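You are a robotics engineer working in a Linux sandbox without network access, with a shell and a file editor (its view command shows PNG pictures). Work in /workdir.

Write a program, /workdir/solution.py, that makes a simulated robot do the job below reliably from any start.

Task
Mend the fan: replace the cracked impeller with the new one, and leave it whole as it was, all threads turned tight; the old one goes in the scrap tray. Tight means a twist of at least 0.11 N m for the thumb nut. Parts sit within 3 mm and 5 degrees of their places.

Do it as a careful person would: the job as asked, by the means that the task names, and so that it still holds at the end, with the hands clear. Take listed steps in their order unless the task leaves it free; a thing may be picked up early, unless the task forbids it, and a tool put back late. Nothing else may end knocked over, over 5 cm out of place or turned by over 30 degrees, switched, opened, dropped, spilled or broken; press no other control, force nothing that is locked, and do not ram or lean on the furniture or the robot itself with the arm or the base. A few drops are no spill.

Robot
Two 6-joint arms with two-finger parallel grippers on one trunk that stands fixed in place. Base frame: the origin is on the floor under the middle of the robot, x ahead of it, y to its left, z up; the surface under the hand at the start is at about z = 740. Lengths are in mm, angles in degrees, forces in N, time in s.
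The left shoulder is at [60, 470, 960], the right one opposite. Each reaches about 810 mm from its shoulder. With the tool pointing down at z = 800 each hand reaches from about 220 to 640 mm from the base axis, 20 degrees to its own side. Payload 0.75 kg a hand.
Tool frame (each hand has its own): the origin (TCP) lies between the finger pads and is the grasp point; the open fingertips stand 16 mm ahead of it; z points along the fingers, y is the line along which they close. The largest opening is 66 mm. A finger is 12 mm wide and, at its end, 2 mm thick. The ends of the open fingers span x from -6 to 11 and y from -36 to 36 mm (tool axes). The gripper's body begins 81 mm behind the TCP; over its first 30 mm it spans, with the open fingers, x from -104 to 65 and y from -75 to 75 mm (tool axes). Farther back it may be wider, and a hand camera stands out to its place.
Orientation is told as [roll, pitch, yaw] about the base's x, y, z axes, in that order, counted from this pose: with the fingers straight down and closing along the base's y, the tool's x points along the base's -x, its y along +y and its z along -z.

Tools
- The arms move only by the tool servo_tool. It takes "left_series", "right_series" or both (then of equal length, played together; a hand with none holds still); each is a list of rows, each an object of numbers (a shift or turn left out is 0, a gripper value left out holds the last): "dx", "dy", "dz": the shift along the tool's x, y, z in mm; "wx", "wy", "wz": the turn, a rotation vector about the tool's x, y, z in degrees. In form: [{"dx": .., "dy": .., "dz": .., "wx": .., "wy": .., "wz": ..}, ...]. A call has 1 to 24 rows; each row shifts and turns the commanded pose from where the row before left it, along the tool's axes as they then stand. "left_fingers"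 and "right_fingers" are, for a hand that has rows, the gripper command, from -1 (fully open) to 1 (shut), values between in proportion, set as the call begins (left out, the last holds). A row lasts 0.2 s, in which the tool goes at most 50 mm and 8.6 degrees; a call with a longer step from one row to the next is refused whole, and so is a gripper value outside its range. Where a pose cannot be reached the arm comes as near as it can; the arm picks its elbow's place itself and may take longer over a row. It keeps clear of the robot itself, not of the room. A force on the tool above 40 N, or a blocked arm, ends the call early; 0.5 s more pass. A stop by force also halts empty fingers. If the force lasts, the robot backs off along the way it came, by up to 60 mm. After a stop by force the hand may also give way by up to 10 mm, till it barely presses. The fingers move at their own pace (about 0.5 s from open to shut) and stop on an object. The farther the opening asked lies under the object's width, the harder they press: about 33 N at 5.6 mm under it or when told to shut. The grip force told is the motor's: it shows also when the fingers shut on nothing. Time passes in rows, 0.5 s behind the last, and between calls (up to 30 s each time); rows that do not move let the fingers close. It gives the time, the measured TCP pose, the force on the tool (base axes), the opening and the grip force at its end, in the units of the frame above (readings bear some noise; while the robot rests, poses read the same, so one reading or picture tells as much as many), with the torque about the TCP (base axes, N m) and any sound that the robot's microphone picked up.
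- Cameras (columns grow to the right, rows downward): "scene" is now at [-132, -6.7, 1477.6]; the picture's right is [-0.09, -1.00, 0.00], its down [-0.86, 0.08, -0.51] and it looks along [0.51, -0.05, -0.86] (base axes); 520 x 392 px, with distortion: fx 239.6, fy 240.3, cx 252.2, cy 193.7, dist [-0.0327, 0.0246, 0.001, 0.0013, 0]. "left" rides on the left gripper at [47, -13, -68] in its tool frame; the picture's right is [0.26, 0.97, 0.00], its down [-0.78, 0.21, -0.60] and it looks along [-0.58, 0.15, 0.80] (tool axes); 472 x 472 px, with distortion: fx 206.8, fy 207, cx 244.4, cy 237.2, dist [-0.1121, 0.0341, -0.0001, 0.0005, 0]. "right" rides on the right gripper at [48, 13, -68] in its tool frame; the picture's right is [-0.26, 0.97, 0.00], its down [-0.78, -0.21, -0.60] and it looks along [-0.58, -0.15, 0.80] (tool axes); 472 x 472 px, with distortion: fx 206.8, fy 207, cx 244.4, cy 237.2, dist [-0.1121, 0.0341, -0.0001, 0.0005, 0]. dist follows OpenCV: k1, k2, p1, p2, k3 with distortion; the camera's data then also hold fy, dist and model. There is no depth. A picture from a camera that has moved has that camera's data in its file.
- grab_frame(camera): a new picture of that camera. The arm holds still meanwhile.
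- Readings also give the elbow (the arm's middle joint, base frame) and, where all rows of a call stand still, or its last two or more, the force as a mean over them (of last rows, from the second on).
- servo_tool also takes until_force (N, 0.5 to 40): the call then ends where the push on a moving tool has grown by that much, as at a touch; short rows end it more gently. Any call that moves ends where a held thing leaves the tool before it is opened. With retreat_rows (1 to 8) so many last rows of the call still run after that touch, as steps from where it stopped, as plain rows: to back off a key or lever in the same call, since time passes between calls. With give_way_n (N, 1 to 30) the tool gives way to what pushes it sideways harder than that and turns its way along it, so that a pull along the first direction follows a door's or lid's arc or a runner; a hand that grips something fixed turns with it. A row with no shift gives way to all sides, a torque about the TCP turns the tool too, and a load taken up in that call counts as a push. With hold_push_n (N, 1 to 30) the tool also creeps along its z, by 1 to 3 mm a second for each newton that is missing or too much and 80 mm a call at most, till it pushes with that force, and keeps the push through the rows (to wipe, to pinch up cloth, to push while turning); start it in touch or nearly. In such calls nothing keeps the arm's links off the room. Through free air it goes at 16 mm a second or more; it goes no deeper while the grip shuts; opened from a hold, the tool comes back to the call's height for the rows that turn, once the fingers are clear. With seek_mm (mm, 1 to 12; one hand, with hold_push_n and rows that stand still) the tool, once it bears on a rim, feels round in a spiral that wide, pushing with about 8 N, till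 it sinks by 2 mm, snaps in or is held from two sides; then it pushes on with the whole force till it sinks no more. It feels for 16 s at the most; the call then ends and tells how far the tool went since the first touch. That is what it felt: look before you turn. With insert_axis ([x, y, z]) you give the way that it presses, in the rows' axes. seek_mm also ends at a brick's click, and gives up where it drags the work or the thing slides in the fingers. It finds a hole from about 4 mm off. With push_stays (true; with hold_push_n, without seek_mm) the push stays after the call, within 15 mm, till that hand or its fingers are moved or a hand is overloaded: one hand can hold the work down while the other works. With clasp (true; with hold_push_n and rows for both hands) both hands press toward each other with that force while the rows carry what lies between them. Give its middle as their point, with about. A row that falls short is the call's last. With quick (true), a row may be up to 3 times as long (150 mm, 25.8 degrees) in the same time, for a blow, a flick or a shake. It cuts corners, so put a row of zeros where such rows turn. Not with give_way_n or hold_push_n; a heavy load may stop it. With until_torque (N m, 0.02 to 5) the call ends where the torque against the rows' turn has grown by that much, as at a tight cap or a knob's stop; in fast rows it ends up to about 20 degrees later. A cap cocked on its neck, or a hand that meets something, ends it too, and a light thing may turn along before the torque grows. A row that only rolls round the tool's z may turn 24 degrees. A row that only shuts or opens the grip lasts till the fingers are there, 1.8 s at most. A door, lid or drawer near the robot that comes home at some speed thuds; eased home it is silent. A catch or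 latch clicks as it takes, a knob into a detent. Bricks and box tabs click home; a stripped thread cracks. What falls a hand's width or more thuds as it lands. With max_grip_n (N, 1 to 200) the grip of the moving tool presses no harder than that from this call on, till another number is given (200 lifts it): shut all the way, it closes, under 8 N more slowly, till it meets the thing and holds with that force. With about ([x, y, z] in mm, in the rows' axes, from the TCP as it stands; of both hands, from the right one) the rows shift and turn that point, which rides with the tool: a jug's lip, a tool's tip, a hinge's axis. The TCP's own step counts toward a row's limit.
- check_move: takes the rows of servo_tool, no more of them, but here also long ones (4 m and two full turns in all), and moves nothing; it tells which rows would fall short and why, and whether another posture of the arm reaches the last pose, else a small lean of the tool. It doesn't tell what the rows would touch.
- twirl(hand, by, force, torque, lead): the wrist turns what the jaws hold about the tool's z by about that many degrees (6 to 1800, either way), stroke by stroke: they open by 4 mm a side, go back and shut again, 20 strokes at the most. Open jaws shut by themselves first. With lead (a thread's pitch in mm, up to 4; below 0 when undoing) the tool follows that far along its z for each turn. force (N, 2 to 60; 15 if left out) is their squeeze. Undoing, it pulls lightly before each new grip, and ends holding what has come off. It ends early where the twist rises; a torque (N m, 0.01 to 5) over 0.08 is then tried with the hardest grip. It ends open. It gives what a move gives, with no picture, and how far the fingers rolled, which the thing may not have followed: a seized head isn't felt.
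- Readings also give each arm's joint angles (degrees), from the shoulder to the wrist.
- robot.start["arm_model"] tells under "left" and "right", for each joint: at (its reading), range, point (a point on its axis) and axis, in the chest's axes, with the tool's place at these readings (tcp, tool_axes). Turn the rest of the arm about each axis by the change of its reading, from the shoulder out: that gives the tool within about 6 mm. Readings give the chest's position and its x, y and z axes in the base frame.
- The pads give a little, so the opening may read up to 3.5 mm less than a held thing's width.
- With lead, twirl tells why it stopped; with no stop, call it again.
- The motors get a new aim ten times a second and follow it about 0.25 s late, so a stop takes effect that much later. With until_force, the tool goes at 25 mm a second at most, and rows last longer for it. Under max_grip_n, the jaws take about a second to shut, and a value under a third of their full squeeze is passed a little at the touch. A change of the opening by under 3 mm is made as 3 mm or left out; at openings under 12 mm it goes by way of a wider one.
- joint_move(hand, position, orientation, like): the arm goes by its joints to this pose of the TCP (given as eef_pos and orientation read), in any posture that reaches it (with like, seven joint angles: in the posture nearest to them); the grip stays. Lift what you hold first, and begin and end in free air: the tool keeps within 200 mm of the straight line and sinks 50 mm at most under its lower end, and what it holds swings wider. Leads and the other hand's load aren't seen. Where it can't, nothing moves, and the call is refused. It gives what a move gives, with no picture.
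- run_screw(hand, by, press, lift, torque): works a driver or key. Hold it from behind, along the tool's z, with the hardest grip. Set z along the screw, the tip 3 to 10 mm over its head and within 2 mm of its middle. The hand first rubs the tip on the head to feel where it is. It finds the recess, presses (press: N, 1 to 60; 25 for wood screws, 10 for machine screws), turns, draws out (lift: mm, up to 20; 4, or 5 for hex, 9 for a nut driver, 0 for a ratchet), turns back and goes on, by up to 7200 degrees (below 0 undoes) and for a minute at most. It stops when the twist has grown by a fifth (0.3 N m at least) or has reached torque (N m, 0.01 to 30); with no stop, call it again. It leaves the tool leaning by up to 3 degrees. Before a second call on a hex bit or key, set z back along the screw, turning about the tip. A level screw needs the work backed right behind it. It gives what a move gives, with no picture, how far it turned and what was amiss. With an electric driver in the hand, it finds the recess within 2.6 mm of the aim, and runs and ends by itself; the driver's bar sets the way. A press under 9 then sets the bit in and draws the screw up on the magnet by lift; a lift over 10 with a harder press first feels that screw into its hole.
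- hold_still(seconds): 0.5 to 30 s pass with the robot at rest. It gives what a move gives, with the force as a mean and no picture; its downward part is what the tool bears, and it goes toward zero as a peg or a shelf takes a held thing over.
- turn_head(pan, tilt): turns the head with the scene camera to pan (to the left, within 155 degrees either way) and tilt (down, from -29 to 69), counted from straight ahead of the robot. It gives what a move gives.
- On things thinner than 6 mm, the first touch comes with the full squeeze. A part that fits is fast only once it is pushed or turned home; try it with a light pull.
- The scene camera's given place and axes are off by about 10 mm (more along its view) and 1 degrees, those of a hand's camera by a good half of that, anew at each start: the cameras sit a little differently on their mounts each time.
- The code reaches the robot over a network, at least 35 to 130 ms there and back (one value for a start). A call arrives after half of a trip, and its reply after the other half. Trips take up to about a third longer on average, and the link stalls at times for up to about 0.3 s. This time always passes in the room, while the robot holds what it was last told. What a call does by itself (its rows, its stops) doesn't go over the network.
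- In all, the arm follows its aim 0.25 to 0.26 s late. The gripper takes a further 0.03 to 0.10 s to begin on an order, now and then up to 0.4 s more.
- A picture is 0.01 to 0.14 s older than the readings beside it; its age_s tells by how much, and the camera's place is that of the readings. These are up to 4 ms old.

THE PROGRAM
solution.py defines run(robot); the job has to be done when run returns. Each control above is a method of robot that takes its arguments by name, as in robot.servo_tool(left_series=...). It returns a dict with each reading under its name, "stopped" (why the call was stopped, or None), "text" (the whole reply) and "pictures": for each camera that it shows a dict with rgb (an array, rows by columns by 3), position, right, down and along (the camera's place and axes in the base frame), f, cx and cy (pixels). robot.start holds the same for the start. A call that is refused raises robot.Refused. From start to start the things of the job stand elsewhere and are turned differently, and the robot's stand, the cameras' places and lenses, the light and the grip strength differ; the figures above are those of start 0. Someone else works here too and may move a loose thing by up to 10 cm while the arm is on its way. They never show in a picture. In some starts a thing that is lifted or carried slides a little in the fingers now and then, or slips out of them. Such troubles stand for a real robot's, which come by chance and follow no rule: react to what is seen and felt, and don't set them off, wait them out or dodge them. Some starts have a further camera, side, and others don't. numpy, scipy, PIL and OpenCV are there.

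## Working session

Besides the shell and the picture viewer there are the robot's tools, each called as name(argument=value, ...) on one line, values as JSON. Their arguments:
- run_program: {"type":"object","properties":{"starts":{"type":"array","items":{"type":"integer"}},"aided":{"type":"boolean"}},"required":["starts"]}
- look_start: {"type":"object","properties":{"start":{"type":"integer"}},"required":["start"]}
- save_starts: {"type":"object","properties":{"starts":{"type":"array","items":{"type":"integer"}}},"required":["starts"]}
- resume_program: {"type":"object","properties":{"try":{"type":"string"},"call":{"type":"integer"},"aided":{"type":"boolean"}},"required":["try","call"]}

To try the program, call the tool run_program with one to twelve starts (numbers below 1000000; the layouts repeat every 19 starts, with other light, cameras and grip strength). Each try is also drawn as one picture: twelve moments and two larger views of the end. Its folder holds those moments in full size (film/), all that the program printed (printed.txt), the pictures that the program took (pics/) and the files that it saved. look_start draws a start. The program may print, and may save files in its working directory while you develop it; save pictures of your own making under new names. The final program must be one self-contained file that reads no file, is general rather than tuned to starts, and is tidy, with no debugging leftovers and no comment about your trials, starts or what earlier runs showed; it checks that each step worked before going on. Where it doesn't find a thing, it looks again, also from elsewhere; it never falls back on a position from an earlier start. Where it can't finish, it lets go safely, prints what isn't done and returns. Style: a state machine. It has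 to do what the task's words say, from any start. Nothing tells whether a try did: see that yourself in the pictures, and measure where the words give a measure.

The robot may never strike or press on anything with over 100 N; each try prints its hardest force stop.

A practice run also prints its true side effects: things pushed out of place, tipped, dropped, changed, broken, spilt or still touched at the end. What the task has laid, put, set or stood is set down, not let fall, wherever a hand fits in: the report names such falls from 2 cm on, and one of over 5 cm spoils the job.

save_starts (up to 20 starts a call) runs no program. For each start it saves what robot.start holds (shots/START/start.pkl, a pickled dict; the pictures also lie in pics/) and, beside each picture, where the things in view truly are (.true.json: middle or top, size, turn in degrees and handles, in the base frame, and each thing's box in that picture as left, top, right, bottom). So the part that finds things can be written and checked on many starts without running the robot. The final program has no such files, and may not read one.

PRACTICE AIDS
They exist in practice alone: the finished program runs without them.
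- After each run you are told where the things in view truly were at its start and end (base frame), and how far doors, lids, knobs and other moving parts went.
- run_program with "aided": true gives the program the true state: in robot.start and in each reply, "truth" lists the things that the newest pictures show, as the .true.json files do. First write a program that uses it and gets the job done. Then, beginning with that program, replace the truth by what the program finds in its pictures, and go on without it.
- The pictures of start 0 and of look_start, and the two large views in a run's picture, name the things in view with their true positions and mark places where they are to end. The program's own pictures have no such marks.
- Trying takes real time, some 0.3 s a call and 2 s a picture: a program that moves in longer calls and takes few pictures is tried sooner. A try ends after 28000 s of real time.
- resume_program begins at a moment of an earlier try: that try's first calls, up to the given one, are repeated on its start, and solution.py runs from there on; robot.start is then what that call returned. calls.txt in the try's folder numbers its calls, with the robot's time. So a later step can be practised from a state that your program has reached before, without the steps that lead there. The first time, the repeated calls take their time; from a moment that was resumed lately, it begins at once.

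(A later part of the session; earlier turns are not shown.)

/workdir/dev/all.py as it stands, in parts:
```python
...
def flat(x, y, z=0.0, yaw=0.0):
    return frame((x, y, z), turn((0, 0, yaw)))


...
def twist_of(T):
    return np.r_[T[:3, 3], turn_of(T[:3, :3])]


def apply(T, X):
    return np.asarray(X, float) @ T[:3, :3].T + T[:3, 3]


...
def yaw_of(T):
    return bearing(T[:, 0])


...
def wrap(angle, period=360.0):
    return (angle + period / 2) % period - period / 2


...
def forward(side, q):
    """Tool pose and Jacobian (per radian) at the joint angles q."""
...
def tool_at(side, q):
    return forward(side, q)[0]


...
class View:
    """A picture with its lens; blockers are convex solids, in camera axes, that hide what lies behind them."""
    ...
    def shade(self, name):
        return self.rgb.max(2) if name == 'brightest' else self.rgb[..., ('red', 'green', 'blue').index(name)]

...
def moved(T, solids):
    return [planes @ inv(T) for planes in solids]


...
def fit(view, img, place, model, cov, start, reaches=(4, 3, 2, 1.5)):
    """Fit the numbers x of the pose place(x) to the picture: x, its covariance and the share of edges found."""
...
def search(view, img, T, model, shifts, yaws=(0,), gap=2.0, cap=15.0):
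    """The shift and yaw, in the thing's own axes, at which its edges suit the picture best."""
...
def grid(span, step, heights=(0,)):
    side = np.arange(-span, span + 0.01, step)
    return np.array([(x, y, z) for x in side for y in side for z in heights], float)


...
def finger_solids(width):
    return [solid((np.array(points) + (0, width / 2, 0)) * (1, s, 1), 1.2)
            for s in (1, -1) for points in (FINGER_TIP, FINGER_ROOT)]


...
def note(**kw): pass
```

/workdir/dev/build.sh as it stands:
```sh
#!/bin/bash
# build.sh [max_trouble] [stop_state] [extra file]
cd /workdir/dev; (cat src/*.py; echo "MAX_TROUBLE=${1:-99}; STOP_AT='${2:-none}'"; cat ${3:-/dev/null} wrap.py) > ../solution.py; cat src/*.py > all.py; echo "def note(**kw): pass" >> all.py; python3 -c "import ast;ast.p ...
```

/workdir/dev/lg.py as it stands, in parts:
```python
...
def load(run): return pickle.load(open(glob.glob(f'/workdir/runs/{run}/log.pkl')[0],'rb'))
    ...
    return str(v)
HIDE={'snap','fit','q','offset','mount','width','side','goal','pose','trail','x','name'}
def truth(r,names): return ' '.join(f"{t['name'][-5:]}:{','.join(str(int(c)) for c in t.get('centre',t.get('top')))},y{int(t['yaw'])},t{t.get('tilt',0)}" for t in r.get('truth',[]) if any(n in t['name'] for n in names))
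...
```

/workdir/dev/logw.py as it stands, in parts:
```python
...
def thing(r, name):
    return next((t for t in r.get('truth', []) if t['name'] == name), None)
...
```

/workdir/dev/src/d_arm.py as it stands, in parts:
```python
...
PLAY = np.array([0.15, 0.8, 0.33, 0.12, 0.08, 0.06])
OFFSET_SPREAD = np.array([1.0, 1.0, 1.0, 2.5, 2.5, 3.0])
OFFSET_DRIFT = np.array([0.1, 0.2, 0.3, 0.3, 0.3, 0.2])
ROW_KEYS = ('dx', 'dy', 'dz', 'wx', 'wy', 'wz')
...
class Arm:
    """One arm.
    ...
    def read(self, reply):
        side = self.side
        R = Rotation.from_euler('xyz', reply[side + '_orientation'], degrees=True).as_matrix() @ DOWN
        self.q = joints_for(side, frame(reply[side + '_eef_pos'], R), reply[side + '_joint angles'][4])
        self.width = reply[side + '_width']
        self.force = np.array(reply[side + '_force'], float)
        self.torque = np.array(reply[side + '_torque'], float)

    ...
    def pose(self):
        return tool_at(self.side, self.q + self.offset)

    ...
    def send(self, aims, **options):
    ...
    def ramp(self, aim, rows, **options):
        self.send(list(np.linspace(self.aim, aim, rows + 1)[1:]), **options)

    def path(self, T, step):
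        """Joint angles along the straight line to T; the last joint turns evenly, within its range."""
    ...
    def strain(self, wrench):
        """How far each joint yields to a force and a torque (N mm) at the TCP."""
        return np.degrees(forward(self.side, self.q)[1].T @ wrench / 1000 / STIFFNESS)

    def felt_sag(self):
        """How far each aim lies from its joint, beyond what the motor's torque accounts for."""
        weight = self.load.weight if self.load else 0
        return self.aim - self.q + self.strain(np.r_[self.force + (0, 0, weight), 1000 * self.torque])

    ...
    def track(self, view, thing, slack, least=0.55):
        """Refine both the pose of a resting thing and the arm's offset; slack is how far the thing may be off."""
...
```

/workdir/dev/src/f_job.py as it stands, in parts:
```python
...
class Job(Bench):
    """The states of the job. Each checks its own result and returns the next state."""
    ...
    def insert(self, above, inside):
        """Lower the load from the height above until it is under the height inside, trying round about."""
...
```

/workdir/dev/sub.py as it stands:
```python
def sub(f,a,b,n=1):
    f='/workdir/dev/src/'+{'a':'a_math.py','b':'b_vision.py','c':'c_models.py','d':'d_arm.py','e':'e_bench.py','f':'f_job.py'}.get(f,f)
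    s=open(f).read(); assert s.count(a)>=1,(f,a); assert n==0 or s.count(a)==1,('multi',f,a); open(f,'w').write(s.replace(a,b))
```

```bash
cd /workdir/dev && python3 lg.py 020_start29 78 125 a guard; python3 lg.py 020_start34 122 137 a guard
```

```text
78 r5 F[ 2.   2.7 -0.2] w51.9 goal=(412.8 -58.4 831.5 y140.5) pose=(413.6 -57.1 833.1 y140.6)   guard:405,-59,801,y-94,t0
79 r5 F[-1.6 -0.9  0.2] w51.9 goal=(412.8 -58.4 831.5 y140.5) pose=(413.2 -57.9 832.9 y140.7)   guard:405,-59,801,y-94,t0
80 r5 F[1.  1.5 0.1] w51.9 goal=(412.8 -58.4 831.5 y140.5) pose=(413.4 -57.6 832.5 y140.6)   guard:405,-59,801,y-94,t0
81 r5 F[-1.7 -1.8 -1.6] w51.9 goal=(412.8 -58.4 831.5 y140.5) pose=(412.4 -59.5 829.4 y140.6)   guard:405,-59,801,y-94,t0
82 r5 F[0.4 1.6 0.4] w51.9 goal=(412.8 -58.4 831.5 y140.5) pose=(413.4 -57.2 833.0 y140.6)   guard:405,-59,801,y-94,t0
83 r5 F[2.7 2.6 0. ] w51.9 goal=(412.8 -58.4 831.5 y140.5) pose=(412.8 -58.5 830.7 y140.6)   guard:405,-59,801,y-94,t0
84 r4 [406.7 -57.6 828.5] F[-0.4 -0.2 -0.4] w30.3    guard:405,-59,801,y-94,t0
85 r3 [406.7 -57.6 828.5] F[-2.5 -2.1 -4.4] w30.3 pull=4.40   guard:405,-59,801,y-94,t0
86 r3 [406.6 -57.6 828.6] F[-4.2 -4.5 -9. ] w30.3 pull=9.00   guard:405,-59,801,y-94,t0
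87 l3 [367.6  16.4 761.7] F[-1.9  2.2 29.1] w0.0    guard:405,-59,801,y-94,t0
88 r3 [407.5 -56.4 833.2] F[ 2.1  1.8 -0.5] w30.3 pull=0.50 trouble=the guard does not come off heard: pop  guard:406,-58,806,y-94,t0
89 r3 [407.4 -56.5 833.1] F[-2.2 -2.5 -1.7] w30.3    guard:406,-58,806,y-94,t0
90 r4 [407.5 -56.3 833.4] F[-0.7 -2.1  0.2] w48.3    guard:405,-59,802,y-94,t0
91 r3 [407.6 -56.2 833.6] F[-0.6 -0.6 -1.2] w48.3    guard:405,-59,802,y-94,t0
92 r9 F[-1.6 -0.8 -0.9] w48.3 goal=(413.7 -56.9 870.9 y140.4) pose=(414.4 -57.2 872.8 y140.2)   guard:405,-59,802,y-94,t0
93 l3 [367.1  15.8 761.6] F[ 0.  -0.4 -0.3] w0.0    guard:405,-59,802,y-94,t0
94 l10 F[ 0.6 -0.1 -1.1] w0.0 goal=(348.3 39.2 813.1 y-32.8) pose=(347.5 39.9 811.0 y-32.7) state=pull_guard   guard:405,-59,802,y-94,t0
95 r24 [ 403.9 -462.2  944. ] F[ 3.6  0.1 -0.1] w48.3 resync=(right [ 1.  -2.9  2.3 -1.8 -0.6  2.1])   guard:405,-59,802,y-94,t0
96 r5 F[-1.6 -0.7  0. ] w48.3 resync=(right [ 0.6 -2.1  2.3 -2.1 -0.1  2. ]) goal=(397.0 -479.4 950.4 y180.0) pose=(408.4 -480.0 951.3 y180.0)   guard:405,-59,802,y-94,t0
97 l10 F[-0.7  0.6 -1.4] w0.0 goal=(347.7 39.5 875.5 y-32.6) pose=(346.0 40.3 874.8 y-32.7)   guard:405,-59,802,y-94,t0
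98 l6 F[-2.3  2.6 -0.9] w0.0 goal=(370.3 16.4 876.3 y-32.0) pose=(370.5 18.8 876.1 y-32.3)   guard:405,-59,802,y-94,t0
99 L share=0.84 obj=(409.8 -57.9 740.0 y86.5) guard:405,-59,802,y-94,t0
100 l11 F[ 0.7 -2.2 -1.6] w0.0 goal=(350.7 36.0 803.2 y-32.6) pose=(349.0 34.2 803.6 y-32.4)   guard:405,-59,802,y-94,t0
101 l9 F[ 1.3 -0.7 -0.3] w0.0 goal=(361.7 19.8 773.1 y-32.6) pose=(362.9 19.0 772.2 y-32.3)   guard:405,-59,802,y-94,t0
102 l5 F[ 0. -1.  0.] w0.0 goal=(365.9 13.5 769.3 y-32.6) pose=(365.5 13.2 767.2 y-32.5)   guard:405,-59,802,y-94,t0
103 l5 F[-0.6 -0.1 -0.3] w0.0 goal=(365.9 13.5 764.2 y-32.6) pose=(366.1 13.8 762.5 y-32.3)   guard:405,-59,802,y-94,t0
104 l5 F[ 0.7 -1.   0.1] w0.0 goal=(365.9 13.5 761.2 y-32.6) pose=(366.8 12.6 762.9 y-32.2)   guard:405,-59,802,y-94,t0
105 l5 F[-2.3  3.8  3.9] w0.0 goal=(365.9 13.5 758.2 y-32.6) pose=(366.7 12.9 762.7 y-32.4)   guard:405,-59,802,y-94,t0
106 l5 F[-1.9  2.3  2.7] w0.0 goal=(365.9 13.5 758.2 y-32.6) pose=(367.2 12.5 762.7 y-32.4)   guard:405,-59,802,y-94,t0
107 l5 F[-1.3  0.3  1.4] w0.0 goal=(365.9 13.5 758.2 y-32.6) pose=(367.4 11.8 762.5 y-32.7)   guard:405,-59,802,y-94,t0
108 l3 [367.1  16.2 761.5] F[ 0.2  0.8 11.5] w0.0    guard:405,-59,802,y-94,t0
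109 l3 [367.2  16.3 761.5] F[ 2.3 -1.4 19.4] w0.0    guard:405,-59,802,y-94,t0
110 l3 [367.3  16.4 761.5] F[ 0.3 -1.  25.6] w0.0    guard:405,-59,802,y-94,t0
111 r24 [395.8 -78.  902.7] F[-2.2 -4.1 -1.2] w48.3 resync=(right [-1.4  2.3 -3.6  0.8  2.1 -1.1])   guard:405,-59,802,y-94,t0
112 r5 F[-3.8 -3.7 -1.9] w48.3 resync=(right [-1.1  1.7 -3.3  1.7  2.  -2. ]) goal=(411.8 -59.4 911.5 y143.5) pose=(399.5 -61.1 905.4 y143.1)   guard:405,-59,802,y-94,t0
113 r4 [394.5 -59.9 903.1] F[0.5 0.3 0.3] w66.0    guard:405,-59,802,y-94,t0
114 R share=0.83 obj=(410.6 -57.5 740.0 y83.6) guard:405,-59,802,y-94,t0
115 r8 F[-0.2 -0.3 -1.1] w66.0 goal=(412.5 -59.0 866.5 y140.5) pose=(405.7 -62.0 853.9 y141.0)   guard:405,-59,802,y-94,t0
116 r4 [400.1 -60.9 852.7] F[ 1.4  0.5 -0.9] w51.9    guard:405,-59,802,y-94,t0
117 R share=0.84 obj=(411.2 -57.4 740.0 y83.6) guard:405,-59,802,y-94,t0
118 r5 F[ 0.1  0.9 -1. ] w51.9 goal=(413.1 -59.0 850.5 y140.6) pose=(409.9 -59.2 845.9 y140.8)   guard:405,-59,802,y-94,t0
119 r5 F[ 3.2  3.6 -0.3] w51.9 goal=(413.1 -59.0 850.5 y140.6) pose=(412.0 -58.4 847.9 y140.5)   guard:405,-59,802,y-94,t0
120 r5 F[ 3.9  3.9 -0.7] w51.9 goal=(413.1 -59.0 841.9 y140.6) pose=(412.3 -59.5 836.1 y140.6)   guard:405,-59,802,y-94,t0
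121 r5 F[-3.2 -3.7 -1.3] w51.9 goal=(413.1 -59.0 835.9 y140.6) pose=(413.9 -58.1 840.7 y140.6)   guard:405,-59,802,y-94,t0
122 r5 F[ 2.6  3.1 -1.3] w51.9 goal=(413.1 -59.0 835.9 y140.6) pose=(413.6 -58.4 832.8 y140.6)   guard:405,-59,802,y-94,t0
123 r5 F[-1.1 -0.8  0.6] w51.9 goal=(413.1 -59.0 832.5 y140.6) pose=(414.3 -57.4 836.8 y140.6)   guard:405,-59,802,y-94,t0
124 r5 F[-2.2 -1.9 -1.7] w51.9 goal=(413.1 -59.0 832.5 y140.6) pose=(411.8 -60.4 829.0 y140.6)   guard:405,-60,802,y-94,t0
125 R share=0.70 obj=(411.1 -57.3 740.0 y83.6) guard:405,-60,802,y-94,t0
122 r5 F[ 2.1  2.9 -0.9] w51.9 goal=(396.0 -50.7 831.5 y144.8) pose=(394.5 -52.4 828.3 y144.8)   guard:394,-48,801,y-26,t0
123 r5 F[-1.5 -0.5  0. ] w51.9 goal=(396.0 -50.7 831.5 y144.8) pose=(395.2 -50.2 832.2 y144.8)   guard:394,-48,801,y-26,t0
124 r5 F[-2.3 -3.1 -0.4] w51.9 goal=(396.0 -50.7 831.5 y144.8) pose=(394.9 -50.4 830.2 y144.7)   guard:394,-48,801,y-26,t0
125 r5 F[-1.7 -3.  -0.6] w51.9 goal=(396.0 -50.7 831.5 y144.8) pose=(395.5 -50.1 831.3 y144.8)   guard:394,-48,801,y-26,t0
126 r5 F[-0.4 -0.7 -1. ] w51.9 goal=(396.0 -50.7 831.5 y144.8) pose=(396.3 -49.2 831.7 y144.9)   guard:394,-48,801,y-26,t0
127 r5 F[ 0.7  0.8 -0.5] w51.9 goal=(396.0 -50.7 831.5 y144.8) pose=(396.5 -50.7 832.3 y145.0)   guard:394,-48,801,y-26,t0
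128 r4 [396.2 -50.9 834.7] F[-1.2 -2.2  0.2] w30.3    guard:394,-48,801,y-26,t0
129 r3 [396.2 -51.  834.7] F[-1.6 -2.  -5. ] w30.3 pull=5.00   guard:394,-48,801,y-26,t0
130 r3 [397.1 -50.  838.8] F[-2.7 -2.9 -2.6] w30.3 pull=2.60 trouble=the guard does not come off heard: pop  guard:395,-47,805,y-26,t0
131 r3 [397.  -49.8 838.9] F[ 2.2  1.6 -0.2] w30.3    guard:395,-47,805,y-26,t0
132 r4 [396.7 -50.6 839.3] F[-1.8 -4.2 -1.3] w48.3    guard:394,-48,802,y-28,t0
133 r3 [396.6 -50.8 839.4] F[1.4 1.6 0.5] w48.3    guard:394,-48,802,y-28,t0
134 r9 F[2.5 2.  0.4] w48.3 goal=(397.0 -50.7 872.1 y145.0) pose=(399.3 -50.1 872.2 y144.8)   guard:394,-48,802,y-28,t0
135 l3 [353.   21.  763.9] F[-0.5  1.7  3.4] w0.0    guard:394,-48,802,y-28,t0
136 l10 F[-1.   0.5 -0.4] w0.0 goal=(332.4 44.3 811.0 y-33.7) pose=(332.4 43.9 811.9 y-33.8) state=pull_guard   guard:394,-48,802,y-28,t0
137 r24 [ 397.4 -465.3  957.5] F[ 4.2 -0.1  0.4] w48.3    guard:394,-48,802,y-28,t0
```

```bash
cd /workdir/dev && cat jj.py; python3 jj.py 020_start22 262 280 left; python3 - <<'E'
from lg import *
L=load('020_start22')
for i in range(262,282):
    name,kw,r,nt=L[i]
    if 'left_series' in kw:
        rows=np.array([[x[k] for k in ROW_KEYS] for x in kw['left_series']])
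        print(i,len(rows),'first',rows[0],'max',abs(rows).max(0), 'F',r['left_force'],'T',r['left_torque'],'j',r['left_joint angles'], [l for l in r['text'].split('\n') if 'reach' in l or 'short' in l])
        for n in nt.get('n',[]):
            if 'trail' in n: print('    trail',n['trail'].T.round(2).tolist())
E
```

```text
# joint level view: commanded (integrated rows) against read
from lg import *
np.set_printoptions(precision=2,suppress=True,linewidth=220)
L=load(sys.argv[1]); a,b=int(sys.argv[2]),int(sys.argv[3]); side=sys.argv[4]
def rd(r):
    R=Rotation.from_euler('xyz',r[side+'_orientation'],degrees=True).as_matrix()@DOWN
    return joints_for(side,frame(r[side+'_eef_pos'],R),r[side+'_joint angles'][4])
aim=rd(L[0][2]); T=tool_at(side,aim)
for i,(name,kw,r,nt) in enumerate(L):
    if name!='servo_tool': continue
    rows=kw.get(side+'_series',[]); hist=[]
    for row in rows:
        T=T@twist(np.array([row[k] for k in ROW_KEYS])); aim=joints_for(side,T); hist.append(aim)
    q=rd(r)
    if rows and a<=i<=b:
        tr=[d['trail'] for d in nt.get('n',[]) if 'trail' in d]
        print(i,'q',q,'led',(hist[-2] if len(hist)>1 else hist[-1])-q,'end',aim-q, 'bias',tr[0][:3,0] if tr else '','play',tr[0][:3,1] if tr else '','str',round(stretch(side,tool_at(side,q))))
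    if r['stopped']: aim=q; T=tool_at(side,q)
262 q [  56.94   36.25  106.     -6.94    2.99 -154.27] led [ 0.04  0.89  0.66  5.57  0.06 -5.33] end [ 0.06 -0.19  0.17  4.06 -0.44 -3.89] bias  play  str 410
263 q [  57.17   24.79  114.38   -2.85    5.77 -158.65] led [ 0.19 -0.91  0.25  1.67  0.12 -1.04] end [ 0.01 -0.09 -0.07  1.57  0.01 -1.  ] bias [ 0.38  1.25 -0.5 ] play [0.17 0.82 0.34] str 377
266 q [  57.13   16.52  112.18    4.02   15.9  -165.71] led [ 0.1  -0.9  -0.51  0.69  0.19 -0.3 ] end [ 0.06 -0.09 -0.15  0.62  0.09 -0.28] bias [ 0.41  1.25 -0.37] play [0.17 0.82 0.33] str 386
267 q [ 21.7   15.36  99.79  15.98  54.5  -66.14] led [ 1.24 -0.15  0.78  0.26 -1.5  -3.97] end [-0.03  0.41 -0.5  -0.29  0.11  0.43] bias  play  str 434
268 q [ 7.53 26.89 77.24  7.82 75.05 -8.45] led [-0.03  0.32 -0.44 -0.43 -0.12  0.08] end [ 0.14 -0.49 -0.13 -0.38 -0.2   0.06] bias [ 0.96  0.92 -0.43] play [0.19 0.8  0.35] str 508
269 q [ 7.54 26.87 77.25  7.95 74.87 -8.51] led [ 0.14 -0.47 -0.14 -0.52 -0.03  0.11] end [ 0.14 -0.47 -0.14 -0.52 -0.03  0.11] bias  play  str 508
271 q [ 8.01 25.89 78.08  6.85 74.51 -7.77] led [ 0.41 -1.41  0.59 -0.77 -0.26  0.61] end [ 0.21 -0.62  0.26 -0.55 -0.2   0.5 ] bias [ 0.94  0.82 -0.29] play [0.2  0.85 0.47] str 506
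273 q [ 8.01 25.73 78.37  6.45 74.18 -7.29] led [ 0.21 -1.4   0.56 -0.82 -0.05  0.58] end [ 0.17 -0.56  0.11 -0.6   0.03  0.48] bias [ 0.91  0.82 -0.26] play [0.2  0.86 0.48] str 505
275 q [58.85 49.63 45.5   4.53 69.82 -6.15] led [ 0.18  0.13 -0.16  0.17 -0.47  0.18] end [-0.01 -0.71  0.29  0.39 -0.5   0.08] bias [0.51 0.63 0.16] play [0.17 0.81 0.53] str 579
277 q [57.95 54.91 47.27  3.89 64.97 -5.21] led [ 0.1   0.09 -0.16  0.15 -0.31  0.19] end [ 0.27 -0.7   0.33  0.36 -0.26  0.09] bias [ 0.69  0.6  -0.19] play [0.13 0.82 0.51] str 576
278 q [58.01 54.91 47.28  3.87 64.96 -5.15] led [ 0.21 -0.69  0.32  0.37 -0.25  0.03] end [ 0.21 -0.69  0.32  0.37 -0.25  0.03] bias  play  str 576
280 q [58.36 55.85 48.4   2.93 62.6  -4.31] led [ 0.13  0.06  0.7   0.55 -0.32 -0.14] end [ 0.   -0.74  0.14  0.76 -0.27 -0.25] bias [ 0.61  0.59 -0.38] play [0.1  0.83 0.43] str 574
262 3 first [13.6  4.7 -6.5 -0.6  2.   0.1] max [13.8  4.7  6.5  0.6  2.   0.1] F [-1.4, 1.4, 3.3] T [-0.01, 0.02, 0.0] j [57.0, 36.2, 0.0, 106.1, -8.0, 2.9, -153.2] []
263 10 first [  4.1   0.7 -14.6   0.1   0.4  -0. ] max [ 4.1  2.3 14.6  0.2  0.4  0.2] F [1.4, -0.9, 0.3] T [0.05, 0.06, 0.01] j [57.1, 24.9, 0.0, 114.4, -2.7, 5.7, -158.9] []
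    trail [[0.38, 1.25, -0.5, 7.68, -0.67, -7.55], [0.17, 0.82, 0.34, 0.09, 0.1, 0.03]]
266 10 first [ 14.9   6.4 -14.2  -0.8   1.2   0.1] max [14.9  6.4 14.2  0.8  1.2  0.2] F [0.5, -1.0, 0.2] T [0.11, 0.09, -0.04] j [57.1, 16.6, 0.0, 112.2, 4.0, 15.8, -165.8] []
    trail [[0.41, 1.25, -0.37, 6.92, -0.59, -6.79], [0.17, 0.82, 0.33, 0.05, 0.1, 0.02]]
267 24 first [ 2.8 -6.2 -8.9 -1.  -0.4 -7.7] max [11.9  9.7  8.9  2.4  0.7  7.7] F [-4.5, 0.8, -0.2] T [-0.03, -0.11, 0.0] j [21.7, 15.4, 0.0, 99.8, 15.9, 54.4, -66.1] []
268 17 first [ 7.1  7.5 -3.1  0.3  0.8 -5.1] max [ 7.1 10.7  5.1  0.5  0.8  5.1] F [-0.9, -0.2, -0.5] T [-0.02, -0.04, 0.0] j [7.5, 26.9, 0.0, 77.2, 7.9, 75.1, -8.6] []
    trail [[0.96, 0.92, -0.43, 5.79, -0.62, -5.66], [0.19, 0.8, 0.35, 0.22, 0.08, 0.11]]
269 4 first [ 0. -0.  0. -0.  0. -0.] max [0. 0. 0. 0. 0. 0.] F [1.6, -0.2, -0.7] T [0.05, 0.13, -0.01] j [7.5, 26.9, 0.0, 77.2, 8.0, 74.9, -8.6] []
271 7 first [ -0.4 -16.6  -6.2   3.4  -1.3   2.8] max [ 2.7 16.6  6.2  3.4  1.3  2.8] F [3.4, -0.1, 0.3] T [-0.05, -0.03, -0.01] j [8.0, 25.9, 0.0, 78.1, 6.8, 74.5, -7.7] []
    trail [[0.94, 0.82, -0.29, 5.33, -0.73, -5.2], [0.2, 0.85, 0.47, 0.22, 0.09, 0.11]]
273 7 first [ -0.7 -12.8  -5.8   3.4  -1.1   2.6] max [ 1.9 12.8  5.8  3.4  1.1  2.6] F [-0.3, 0.4, -0.4] T [0.01, -0.14, 0.05] j [8.0, 25.8, 0.0, 78.3, 6.4, 74.2, -7.4] []
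    trail [[0.91, 0.82, -0.26, 5.01, -0.64, -4.89], [0.2, 0.86, 0.48, 0.22, 0.04, 0.11]]
275 23 first [  1.3 -45.8  -1.6   5.8  -1.9   6. ] max [14.2 45.8 20.8  5.8  1.9  6. ] F [-3.9, 6.0, -1.8] T [-0.09, -0.11, -0.03] j [58.9, 49.7, 0.0, 45.4, 4.4, 69.8, -6.1] []
    trail [[0.51, 0.63, 0.16, 3.93, -0.5, -3.8], [0.17, 0.81, 0.53, 0.22, 0.03, 0.11]]
277 10 first [11.2 -4.2 22.5  2.2  2.   1.3] max [11.2  4.3 22.5  2.2  2.   1.3] F [1.7, -3.9, 0.0] T [0.05, 0.09, -0.01] j [58.0, 54.9, 0.0, 47.3, 3.9, 64.9, -5.2] []
    trail [[0.69, 0.6, -0.19, 3.39, -0.53, -3.26], [0.13, 0.82, 0.51, 0.22, 0.03, 0.11]]
278 4 first [ 0. -0.  0.  0. -0.  0.] max [0. 0. 0. 0. 0. 0.] F [0.5, -3.3, -0.1] T [0.08, 0.08, -0.03] j [58.0, 54.9, 0.0, 47.4, 3.9, 64.9, -5.2] []
280 6 first [ 7.5 -3.8 17.3  0.8  0.9  0.7] max [ 7.5  4.8 17.3  1.4  1.3  1. ] F [0.8, -1.7, 0.2] T [0.1, 0.01, 0.01] j [58.4, 55.9, 0.0, 48.3, 3.0, 62.7, -4.3] []
    trail [[0.61, 0.59, -0.38, 3.0, -0.5, -2.87], [0.1, 0.83, 0.43, 0.22, 0.03, 0.11]]
281 5 first [-3.2  3.7 -3.  -0.6 -0.5 -0.3] max [3.2 3.7 3.  0.6 0.5 0.3] F [-1.7, 2.9, -0.2] T [-0.13, -0.04, 0.03] j [58.3, 55.9, 0.0, 47.9, 2.7, 62.7, -4.2] []
    trail [[0.57, 0.61, -0.34, 2.71, -0.42, -2.58], [0.11, 0.82, 0.43, 0.22, 0.06, 0.11]]
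```

```bash
cd /workdir/dev && cp -r src src_020 && python3 - <<'E'
from sub import sub
sub('d','''    q are the joint angles as read and aim those commanded. A joint trails its aim by its sag plus or minus its
    play; both are learned in free air. offset is what the hand camera finds the readings to be off by.''','''    q are the joint angles as read and aim those commanded. A moving joint trails its aim by its play, which is
    learned in free air. offset is what the hand camera finds the readings to be off by.''')
sub('d','''        self.trail = np.c_[np.zeros(6), PLAY]
        self.trail_cov = np.tile''','''        self.play = PLAY.copy()
        self.lag_cov = np.tile''')
sub('d','''                if reply['stopped'] or abs(arm.felt_sag() - arm.trail[:, 0])[:3].max() > 1.3:
                    note(resync=(arm.side, arm.felt_sag() - arm.trail[:, 0]))
                    arm.aim = arm.aim - arm.felt_sag() + arm.trail[:, 0]''','''                miss = twist_of(inv(tool_at(arm.side, arm.aim)) @ tool_at(arm.side, arm.felt_aim()))
                if reply['stopped'] or norm(miss[:3]) > 12 or norm(miss[3:]) > 3:
                    note(resync=(arm.side, miss))
                    arm.aim = arm.felt_aim()''')
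sub('d','''        lead, way, aims = self.aim - self.q, np.zeros(6), []
        for goal in self.path(T, step):
            moving = abs(goal - q) > 0.03
            way[moving] = np.sign(goal - q)[moving]
            lead[moving] = (self.trail[:, 0] + way * self.trail[:, 1])[moving]
            q[moving] = goal[moving]
            aims.append(q + lead)
        self.send(aims + [aims[-1]] * 3 + [q + self.trail[:, 0]])
        went = norm(self.q - before)
        self.trail_cov += np.diag([0.04 + 0.01 * went, 0.005 + 0.001 * went]) ** 2
        self.cov[:6, :6] += np.diag(OFFSET_DRIFT ** 2) * min(went, 60.0) / 30.0
        for j, sag in enumerate(self.felt_sag()):
            self.learn(j, 0, sag, 0.25)
            if free and way[j]:
                self.learn(j, way[j], aims[-1][j] - self.q[j], 0.2)
        note(goal=T, pose=self.pose, trail=self.trail.copy())
''','''        lead, way, aims = self.aim - self.q, np.zeros(6), []
        for goal in self.path(T, step):
            moving = abs(goal - q) > 0.03
            way[moving] = np.sign(goal - q)[moving]
            lead[moving] = (way * self.play)[moving]
            q[moving] = goal[moving]
            aims.append(q + lead)
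        self.send(aims + [aims[-1]] * 3 + [q])
        went = norm(self.q - before)
        self.lag_cov += np.diag([0.04 + 0.01 * went, 0.005 + 0.001 * went]) ** 2
        self.cov[:6, :6] += np.diag(OFFSET_DRIFT ** 2) * min(went, 60.0) / 30.0
        for j, felt in enumerate(self.felt_aim()):
            self.learn(j, 0, felt, 0.25)
            if free and way[j]:
                self.learn(j, way[j], self.q[j] + way[j] * self.play[j] - lead[j], 0.2)
        note(goal=T, pose=self.pose, play=self.play.copy())
''')
sub('d','''    def felt_sag(self):
        """How far each aim lies from its joint, beyond what the motor's torque accounts for."""
        weight = self.load.weight if self.load else 0
        return self.aim - self.q + self.strain(np.r_[self.force + (0, 0, weight), 1000 * self.torque])

    def learn(self, joint, way, lag, noise):
        h, cov, trail = np.array([1.0, way]), self.trail_cov[joint], self.trail[joint]
        gain = cov @ h / (h @ cov @ h + noise ** 2)
        trail += gain * np.clip(lag - h @ trail, -0.8, 0.8)
        trail[1] = np.clip(trail[1], 0.4 * PLAY[joint], 1.8 * PLAY[joint])
        cov -= np.outer(gain, h @ cov)
''','''    def felt_aim(self):
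        """Where the aims lie, to judge by the motors' torques."""
        weight = self.load.weight if self.load else 0
        return self.q - self.strain(np.r_[self.force + (0, 0, weight), 1000 * self.torque])

    def learn(self, joint, way, aim, noise):
        """Weigh in a measure of a joint's aim; one taken from a move that way also tells of its play."""
        h, cov = np.array([1.0, way]), self.lag_cov[joint]
        gain = cov @ h / (h @ cov @ h + noise ** 2)
        change = gain * np.clip(self.aim[joint] - aim, -1.5, 1.5)
        self.aim[joint] -= change[0]
        self.play[joint] = np.clip(self.play[joint] + change[1], 0.4 * PLAY[joint], 1.8 * PLAY[joint])
        cov -= np.outer(gain, h @ cov)
''')
sub('d','self.ramp(self.q + self.trail[:, 0], 3)','self.ramp(self.q, 3)')
sub('d','''            self.aim = aims[i:i + 24][-1]
''','''            self.aim = aims[i:i + 24][-1].copy()
''')
E
grep -n "trail" src/*.py; sed -i "s/'trail',/'trail','play',/" lg.py; python3 - <<'E'
import sys; sys.path.insert(0,'/workdir/dev')
from lg import *
import os
# how large were resyncs and where
for d in sorted(glob.glob('/workdir/runs/020_start*')):
    L=load(os.path.basename(d)); c=0; out=[]
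    for i,(name,kw,r,nt) in enumerate(L):
        for n in nt.get('n',[]):
            if 'resync' in n: out.append(f"{i}{n['resync'][0][0]}{'S' if r.get('stopped') else ''}")
    print(d[-7:],*out)
E
```

```text
src/d_arm.py:18:    q are the joint angles as read and aim those commanded. A moving joint trails its aim by its play, which is
start21 395rS 395lS
start22 7l 46l 63l 64l 82l 85l 496rS 496lS 579l 620l
start25 63r 84rS 84lS 432rS 432lS 495l
start26 262l 341r 358r 450rS 450lS 479r 568r
start27 82r 85r 118r 217r 261r 328r 445rS 445lS
start28 7l 266l 269l 272l 295l 314l 317l 368l 369l 479rS 479lS 496l 497l 550l 551l 558l 572l 593l 596l
start29 7r 49r 50l 67r 68r 95r 96r 111r 112r 139r 253r 274r 318r 347r 364r 386r 419r 436r 463r 544rS 544lS 573r 596r 644r 646r 647r 653r 654r 662r
start31 290r 291r 296r 299r 304r 351r 371r 480rS 480lS
start32 9l
start33 45r 46l 63r 64r 86rS 86lS 228l 230l 258l 261l 262r 364r 495rS 495lS 587r
start34 8l 12r 103r 106r 174r
start37 289l 484rS 484lS
```

```bash
cd /workdir/dev && python3 - <<'E'
from sub import sub
sub('d','self.send(aims + [aims[-1]] * 3 + [q])','self.send([(self.aim + aims[0]) / 2] + aims + [aims[-1]] * 3 + [q])')
E
./build.sh 6
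cat > cv1.py <<'E'
# convergence of the first fit from random offsets
from lg import *
import os,copy,time
class R0:
    pass
def cases(runs, want):
    out=[]
    for d in sorted(sum([glob.glob(f'/workdir/runs/{r}_start*') for r in runs],[])):
        L=load(os.path.basename(d)); snap=None; seen=set(); st=None
        for i,(name,kw,r,nt) in enumerate(L):
            ns=nt.get('n',[])
            look=[n for n in ns if 'offset' in n]; sh=[n for n in ns if 'share' in n and 'name' in n]
            if look and sh and any('spot' in n for n in ns) == want and sh[-1]['name']=='fan' and st in('bring_fan_in','pull_guard','put_fan_back'):
                key=(look[0]['side'],st)
                if key not in seen and (sh[-1]['share']>0.8):
                    seen.add(key); out.append((os.path.basename(d),i,L[0][2],r['pictures'][look[0]['side']],look[0],sh[-1]))
            for n in ns:
                if 'state' in n: st=n['state']
    return out
if __name__=='__main__':
    C=cases(['019','020'],True)+cases(['019','020'],False)[::3]; pickle.dump(C,open('/tmp/cases.pkl','wb')); print(len(C))
E
python3 cv1.py
cat > cv2_.py <<'E'
from lg import *
import time
C=pickle.load(open('/tmp/cases.pkl','rb'))
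if len(sys.argv)>1: exec(open(sys.argv[1]).read())
rng=np.random.default_rng(0); ok=0; n=0; bad=[]; t0=time.time()
for run,i,start,pic,look,sh in C:
    rb=type('R',(),{'start':start})
    for k in range(3):
        job=Job(rb); arm=getattr(job,look['side']); arm.q=look['q']; arm.mount=look['mount']; arm.width=look['width']
        true=look['offset']+sh['x'][:6]; ref=inv(tool_at(arm.side,arm.q+true))@sh['obj']
        arm.offset=true+rng.normal(size=6)*OFFSET_SPREAD*1.3
        view=View(pic); view.blockers=moved(inv(arm.mount),finger_solids(arm.width))
        # as a spot would: the true middle on the plane
        cam=arm.pose@arm.mount; p=apply(arm.pose@ref,(0,0,12)); p=cam[:3,3]+(p-cam[:3,3])*(752-cam[2,3])/(p[2]-cam[2,3])
        job.fan.pose=flat(p[0]+rng.normal()*4,p[1]+rng.normal()*4,740,yaw_of(arm.pose@ref)+rng.normal()*2.5)
        S=[]; note=lambda **kw: S.append(kw['share']) if 'share' in kw else None
        r=arm.track(view,job.fan,5)
        err=norm(apply(inv(arm.pose)@job.fan.pose,(0,0,89))-apply(ref,(0,0,89)))
        n+=1; ok+=r and err<2
        if not(r and err<2): bad.append((round(S[-1],2),round(err,1)))
print(ok,n,round((time.time()-t0)/n,2),sorted(bad)[-14:])
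E
python3 cv2_.py
```

```text
60Traceback (most recent call last):
  File "/workdir/dev/cv2_.py", line 20, in <module>
    if not(r and err<2): bad.append((round(S[-1],2),round(err,1)))
                                           ~^^^^
IndexError: list index out of range
```

```bash
cd /workdir/dev && sed -i 's/S=\[\]; note=lambda/S=[]; lg.note=lambda/; s/^import time/import time,lg/; s/exec(open(sys.argv\[1\]).read())/exec(open(sys.argv[1]).read(),vars(lg))/' cv2_.py && python3 cv2_.py
```

```text
51 180 0.14 [(0.52, np.float64(11.8)), (0.52, np.float64(18.0)), (0.53, np.float64(10.3)), (0.54, np.float64(9.6)), (0.56, np.float64(6.5)), (0.59, np.float64(4.5)), (0.6, np.float64(7.1)), (0.62, np.float64(6.0)), (0.62, np.float64(7.6)), (0.63, np.float64(6.0)), (0.63, np.float64(7.4)), (0.65, np.float64(3.4)), (0.72, np.float64(2.2)), (0.81, np.float64(2.4))]
```

```bash
cd /workdir/dev && cat > /tmp/v1.py <<'E'
def track(self, view, thing, slack, least=0.55):
    cov = self.cov.copy()
    if slack:
        cov[6:], cov[:, 6:] = 0, 0
    cov[6:, 6:] += np.eye(3) * max(slack, 0.2) ** 2
    guess, img = thing.pose, view.shade(thing.shade)
    def shifted(x):
        return flat(x[6], x[7]) @ guess @ flat(0, 0, 0, x[8])
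    def place(x):
        return inv(tool_at(self.side, self.q + self.offset + x[:6]) @ self.mount) @ shifted(x)
    span = 2 * slack + 6
    start=np.zeros(9)
    yaws = thing.yaws if slack > 3 else (0,)
    heights = np.arange(-8, 9, 4) if slack > 6 else (0,)
    rough = search(view, img, place(start), thing.edges, grid(span, max(1.0, span / 14), heights), yaws)
    start[:6] = np.degrees(np.linalg.solve(forward(self.side, self.q)[1], (0, 0, -rough[2, 3], 0, 0, 0)))
    start[6:] = *(guess[:2, :2] @ rough[:2, 3]), yaw_of(rough)
    best=None
    for x0,reaches in VAR(start):
        r = fit(view, img, place, thing.edges, cov, x0, reaches)
        if best is None or r[2]>best[2]: best=r
        if best[2]>0.85: break
    x, cov, share = best
    note(share=share, x=x, obj=shifted(x), name=thing.name)
    if share < least:
        return False
    thing.pose, self.offset, self.cov = shifted(x), self.offset + x[:6], cov
    return True
Arm.track=track
E
for v in "[(s,(24,16,12,8,6,4,3,2,1.5))]" "[(0*s,(40,30,24,16,12,8,6,4,3,2,1.5))]" "[(s,(6,4,3,2,1.5)),(s,(24,16,12,8,6,4,3,2,1.5)),(0*s,(40,30,24,16,12,8,6,4,3,2,1.5))]"; do (cat /tmp/v1.py; echo "VAR=lambda s:$v") > /tmp/v.py; python3 cv2_.py /tmp/v.py | sed 's/np.float64//g'; done
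```

```text
102 180 0.17 [(0.57, (7.5)), (0.57, (10.8)), (0.58, (4.6)), (0.58, (5.7)), (0.63, (3.6)), (0.7, (2.8)), (0.72, (2.6)), (0.72, (3.4)), (0.72, (3.4)), (0.73, (2.2)), (0.73, (2.7)), (0.74, (2.5)), (0.78, (2.4)), (0.86, (2.3))]
114 180 0.18 [(0.64, (2.6)), (0.67, (3.3)), (0.68, (5.6)), (0.69, (2.5)), (0.7, (2.8)), (0.72, (2.6)), (0.72, (3.4)), (0.72, (3.4)), (0.73, (2.7)), (0.74, (2.2)), (0.74, (2.5)), (0.78, (2.4)), (0.78, (2.8)), (0.86, (2.3))]
115 180 0.18 [(0.62, (6.0)), (0.64, (2.6)), (0.67, (3.3)), (0.68, (5.6)), (0.69, (2.5)), (0.7, (2.8)), (0.72, (2.6)), (0.72, (3.4)), (0.73, (2.7)), (0.74, (2.2)), (0.74, (2.5)), (0.78, (2.8)), (0.81, (2.4)), (0.86, (2.3))]
```

```bash
cd /workdir/dev && sed -i 's/        if not(r and err<2): bad.append((round(S\[-1\],2),round(err,1)))/        if not(r and err<2): bad.append((round(S[-1],2),round(float(err),1),run[-2:],i,round(sh["share"],2),round(e0[0]),round(e0[1])))/; s/^        S=\[\]; /        e0=(tilt_of(arm.pose@ref),(arm.pose@ref)[2,3]-740); S=[]; /; s/sorted(bad)\[-14:\]/sorted(bad)[::max(1,len(bad)\/\/25)]/' cv2_.py; (cat /tmp/v1.py; echo "VAR=lambda s:[(0*s,(40,30,24,16,12,8,6,4,3,2,1.5))]") > /tmp/v.py; python3 cv2_.py /tmp/v.py
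```

```text
114 180 0.18 [(0.29, 35.9, '37', 564, 0.9, 11, -29), (0.3, 39.5, 't2', 14, 0.92, 6, -33), (0.32, 40.5, '28', 86, 0.91, 8, -33), (0.33, 59.5, 't3', 8, 0.95, 14, 40), (0.35, 33.8, 't3', 494, 0.95, 11, -25), (0.39, 24.2, '33', 49, 0.93, 7, -15), (0.4, 29.8, '37', 9, 0.95, 7, 19), (0.41, 10.8, 't2', 9, 0.94, 9, -1), (0.41, 21.9, '21', 463, 0.94, 9, -18), (0.42, 32.7, '25', 50, 0.93, 4, -26), (0.43, 21.8, '16', 9, 0.97, 10, -15), (0.43, 43.1, '28', 86, 0.91, 6, -37), (0.44, 18.4, '34', 54, 0.83, 7, 11), (0.45, 18.4, 't1', 8, 0.92, 7, 0), (0.48, 13.4, '26', 530, 0.97, 8, 11), (0.48, 30.3, '34', 9, 0.94, 8, 26), (0.49, 14.5, '34', 54, 0.83, 4, -9), (0.5, 11.9, '28', 553, 0.91, 6, 4), (0.5, 27.0, '37', 564, 0.9, 5, 23), (0.51, 15.1, '31', 59, 0.94, 5, 10), (0.52, 27.0, '37', 561, 0.92, 10, 19), (0.54, 24.9, 't3', 8, 0.95, 10, 19), (0.55, 21.9, '28', 8, 0.96, 5, -14), (0.56, 7.0, '27', 59, 0.92, 4, -1), (0.57, 7.5, '27', 512, 0.95, 6, -12), (0.58, 5.7, '21', 463, 0.94, 6, -4), (0.64, 2.6, '26', 44, 0.9, 5, -17), (0.68, 5.6, '33', 9, 0.98, 5, 5), (0.7, 2.8, '25', 498, 0.93, 5, -16), (0.72, 3.4, '31', 560, 0.96, 4, 6), (0.73, 2.7, 't5', 547, 0.96, 5, -3), (0.74, 2.5, 't5', 11, 0.88, 5, 10), (0.78, 2.8, '28', 86, 0.91, 5, -35)]
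```

```bash
cd /workdir/dev && cat > /tmp/v2.py <<'E'
def track(self, view, thing, slack):
    cov = self.cov.copy()
    if slack:
        cov[6:], cov[:, 6:] = 0, 0
    cov[6:, 6:] += np.eye(3) * max(slack, 0.2) ** 2
    guess, img, span = thing.pose, view.shade(thing.shade), 2 * slack + 6
    def camera(x):
        return tool_at(self.side, self.q + self.offset + x[:6]) @ self.mount
    def shifted(x):
        return flat(x[6], x[7]) @ guess @ flat(0, 0, 0, x[8])
    def place(x):
        return inv(camera(x)) @ shifted(x)
    def fit_from(x):
        eye, seen = camera(x)[:3, 3], camera(x) @ place(np.zeros(9))
        ray = seen[:3, 3] - eye
        x[6:] = *(eye + ray * (guess[2, 3] - eye[2]) / ray[2] - guess[:3, 3])[:2], wrap(yaw_of(seen) - yaw_of(guess))
        rough = search(view, img, place(x), thing.edges, grid(span, max(1.0, span / STEPS)), thing.yaws if slack > 3 else (0,), GAP if slack>3 else 2)
        x[6:] += *(shifted(x)[:2, :2] @ rough[:2, 3]), yaw_of(rough)
        return fit(view, img, place, thing.edges, cov, x, REACH if slack > 3 else (3, 2, 1.5))
    best = fit_from(np.zeros(9)); k=0
    for draw in np.random.default_rng(0).multivariate_normal(np.zeros(9), cov, N * (slack > 3)):
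        if best[2] < 0.8:
            best = max(best, fit_from(MIX*best[0]+SC*draw), key=lambda result: result[2]); k+=1
    x, cov, share = best
    note(share=share, x=x, obj=shifted(x), name=thing.name)
    if share < 0.6:
        return False
    thing.pose, self.offset, self.cov = shifted(x), self.offset + x[:6], cov
    return True
Arm.track=track
E
for v in "N=20;MIX=0;SC=1;GAP=3;STEPS=8;REACH=(24,16,12,8,6,4,3,2,1.5)" "N=20;MIX=1;SC=1;GAP=3;STEPS=8;REACH=(24,16,12,8,6,4,3,2,1.5)" ; do (cat /tmp/v2.py; echo "$v") > /tmp/v$RANDOM.vv; done; for f in /tmp/*.vv; do (tail -1 $f; python3 cv2_.py $f) > $f.out & done; wait; cat /tmp/*.vv.out; rm /tmp/*.vv /tmp/*.vv.out
```

```text
N=20;MIX=0;SC=1;GAP=3;STEPS=8;REACH=(24,16,12,8,6,4,3,2,1.5)
114 180 0.66 [(0.38, 35.9, '37', 564, 0.9, 11, -29), (0.4, 48.2, '25', 50, 0.93, 6, -43), (0.41, 10.8, 't2', 9, 0.94, 9, -1), (0.42, 27.8, '26', 533, 0.9, 9, -24), (0.43, 21.5, '22', 116, 0.95, 9, -9), (0.43, 35.9, '16', 47, 0.93, 6, 31), (0.43, 43.1, '28', 86, 0.91, 6, -37), (0.44, 21.9, '21', 463, 0.94, 9, -18), (0.45, 20.0, '25', 10, 0.96, 8, -13), (0.45, 32.2, 't0', 13, 0.93, 8, 25), (0.46, 18.4, '34', 54, 0.83, 7, 11), (0.47, 18.4, 't1', 8, 0.92, 7, 0), (0.5, 11.9, '28', 553, 0.91, 6, 4), (0.5, 21.8, '16', 9, 0.97, 10, -15), (0.5, 30.3, '34', 9, 0.94, 8, 26), (0.51, 15.1, '31', 59, 0.94, 5, 10), (0.52, 10.0, 't2', 9, 0.94, 6, 0), (0.52, 27.0, '37', 561, 0.92, 10, 19), (0.53, 21.6, '16', 9, 0.97, 6, 18), (0.55, 14.0, '14', 50, 0.94, 10, -3), (0.56, 17.8, '14', 11, 0.96, 6, -11), (0.6, 21.4, '33', 9, 0.98, 8, -18), (0.63, 2.8, '34', 54, 0.83, 4, -9), (0.64, 3.5, 't1', 62, 0.92, 5, 18), (0.66, 3.2, '37', 564, 0.9, 5, 23), (0.68, 5.6, '33', 9, 0.98, 5, 5), (0.69, 2.5, 't0', 541, 0.98, 6, -14), (0.72, 2.6, '22', 582, 0.92, 3, -6), (0.73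, 3.3, '37', 561, 0.92, 3, 20), (0.74, 2.2, '29', 8, 0.91, 3, -7), (0.75, 2.5, '16', 47, 0.93, 4, -12), (0.78, 2.4, '26', 8, 0.92, 5, 5), (0.82, 2.2, '27', 512, 0.95, 6, -12)]
N=20;MIX=1;SC=1;GAP=3;STEPS=8;REACH=(24,16,12,8,6,4,3,2,1.5)
116 180 0.64 [(0.37, 35.9, '37', 564, 0.9, 11, -29), (0.4, 27.8, '26', 533, 0.9, 9, -24), (0.41, 10.8, 't2', 9, 0.94, 9, -1), (0.41, 39.5, 't2', 14, 0.92, 6, -33), (0.42, 21.5, '22', 116, 0.95, 9, -9), (0.43, 45.9, '16', 47, 0.93, 9, -43), (0.44, 32.2, 't0', 13, 0.93, 8, 25), (0.45, 20.0, '25', 10, 0.96, 8, -13), (0.45, 43.1, '28', 86, 0.91, 6, -37), (0.47, 8.2, '37', 9, 0.95, 6, 2), (0.47, 18.4, 't1', 8, 0.92, 7, 0), (0.47, 24.2, '33', 49, 0.93, 7, -15), (0.5, 11.9, '28', 553, 0.91, 6, 4), (0.5, 21.8, '16', 9, 0.97, 10, -15), (0.5, 30.3, '34', 9, 0.94, 8, 26), (0.51, 21.5, '28', 553, 0.91, 5, -14), (0.52, 10.0, 't2', 9, 0.94, 6, 0), (0.52, 27.0, '37', 561, 0.92, 10, 19), (0.55, 12.3, 't1', 62, 0.92, 7, -3), (0.57, 17.8, '14', 11, 0.96, 6, -11), (0.59, 6.3, '21', 463, 0.94, 6, -4), (0.62, 5.0, 't2', 9, 0.94, 6, 34), (0.64, 3.0, '34', 54, 0.83, 4, -9), (0.67, 3.3, 't5', 8, 0.95, 5, -4), (0.69, 2.5, 't0', 541, 0.98, 3, -16), (0.7, 2.8, '25', 498, 0.93, 5, -16), (0.72, 3.4, '31', 560, 0.96, 4, 6), (0.73, 2.7, 't5', 547, 0.96, 5, -3), (0.74, 2.5, 't5', 11, 0.88, 5, 10), (0.75, 2.8, '25', 50, 0.93, 4, -26), (0.78, 2.8, '28', 86, 0.91, 5, -35), (0.82, 2.2, '27', 512, 0.95, 6, -12)]
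```

```bash
cd /workdir/dev && sed -i 's/cov\[6:, 6:\] += np.eye(3) \* max(slack, 0.2) \*\* 2/cov[6:, 6:] += np.eye(3) * (max(slack, 0.2) if slack<=3 else W) ** 2/' /tmp/v2.py; for v in "W=50;N=0;MIX=0;SC=1;GAP=3;STEPS=8;REACH=(24,16,12,8,6,4,3,2,1.5)" "W=50;N=12;MIX=0;SC=1;GAP=3;STEPS=8;REACH=(16,12,8,6,4,3,2,1.5)" ; do (cat /tmp/v2.py; echo "$v") > /tmp/v$RANDOM.vv; done; for f in /tmp/*.vv; do (tail -1 $f; python3 cv2_.py $f) > $f.out & done; wait; cat /tmp/*.vv.out | cut -c1-900; rm /tmp/*.vv /tmp/*.vv.out
```

```text
W=50;N=12;MIX=0;SC=1;GAP=3;STEPS=8;REACH=(16,12,8,6,4,3,2,1.5)
160 180 0.21 [(0.33, 35.9, '37', 564, 0.9, 11, -29), (0.38, 48.2, '25', 50, 0.93, 6, -43), (0.39, 37.4, '28', 86, 0.91, 5, -35), (0.4, 40.5, '28', 86, 0.91, 8, -33), (0.4, 59.5, 't3', 8, 0.95, 14, 40), (0.41, 27.8, '26', 533, 0.9, 9, -24), (0.41, 33.5, 't5', 547, 0.96, 2, -33), (0.41, 45.9, '16', 47, 0.93, 9, -43), (0.42, 32.2, 't0', 13, 0.93, 8, 25), (0.43, 21.5, '22', 116, 0.95, 9, -9), (0.43, 46.3, '22', 8, 0.97, 2, 45), (0.44, 28.6, '26', 533, 0.9, 4, -22), (0.44, 38.1, 't0', 13, 0.93, 7, 33), (0.45, 33.8, 't3', 494, 0.95, 11, -25), (0.45, 43.1, '28', 86, 0.91, 6, -37), (0.48, 24.9, 't3', 8, 0.95, 10, 19), (0.52, 21.8, '16', 9, 0.97, 10, -15), (0.53, 22.0, '26', 533, 0.9, 2, -21), (0.58, 39.5, 't2', 14, 0.92, 6, -33), (0.65, 11.1, '14', 50, 0.94, 10, -3)]
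W=50;N=0;MIX=0;SC=1;GAP=3;STEPS=8;REACH=(24,16,12,8,6,4,3,2,1.5)
144 180 0.08 [(0.26, 33.8, 't3', 494, 0.95, 11, -25), (0.27, 35.9, '37', 564, 0.9, 11, -29), (0.29, 33.5, 't5', 547, 0.96, 2, -33), (0.29, 48.2, '25', 50, 0.93, 6, -43), (0.3, 20.1, '26', 44, 0.9, 5, -17), (0.3, 46.3, '22', 8, 0.97, 2, 45), (0.32, 38.1, 't0', 13, 0.93, 7, 33), (0.32, 39.5, 't2', 14, 0.92, 6, -33), (0.34, 43.1, '28', 86, 0.91, 6, -37), (0.34, 59.5, 't3', 8, 0.95, 14, 40), (0.35, 27.0, '37', 564, 0.9, 5, 23), (0.35, 27.8, '26', 533, 0.9, 9, -24), (0.35, 31.1, '29', 628, 0.92, 3, -30), (0.35, 32.7, '25', 50, 0.93, 4, -26), (0.36, 22.0, '26', 533, 0.9, 2, -21), (0.36, 27.0, '37', 561, 0.92, 10, 19), (0.36, 28.6, '26', 533, 0.9, 4, -22), (0.36, 40.5, '28', 86, 0.91, 8, -33), (0.37, 21.7, '29', 631, 0.95, 4, 22), (0.38, 29.5, '33', 49, 0.93, 5, 21), (0.39, 32.0, '33', 49, 0.93, 5, -30), (0.39, 35.9, '16', 47, 0.93, 6, 31), (0.39, 37.4, '28', 86, 0.91, 5, -35), (0.4, 18.4, '34'
```

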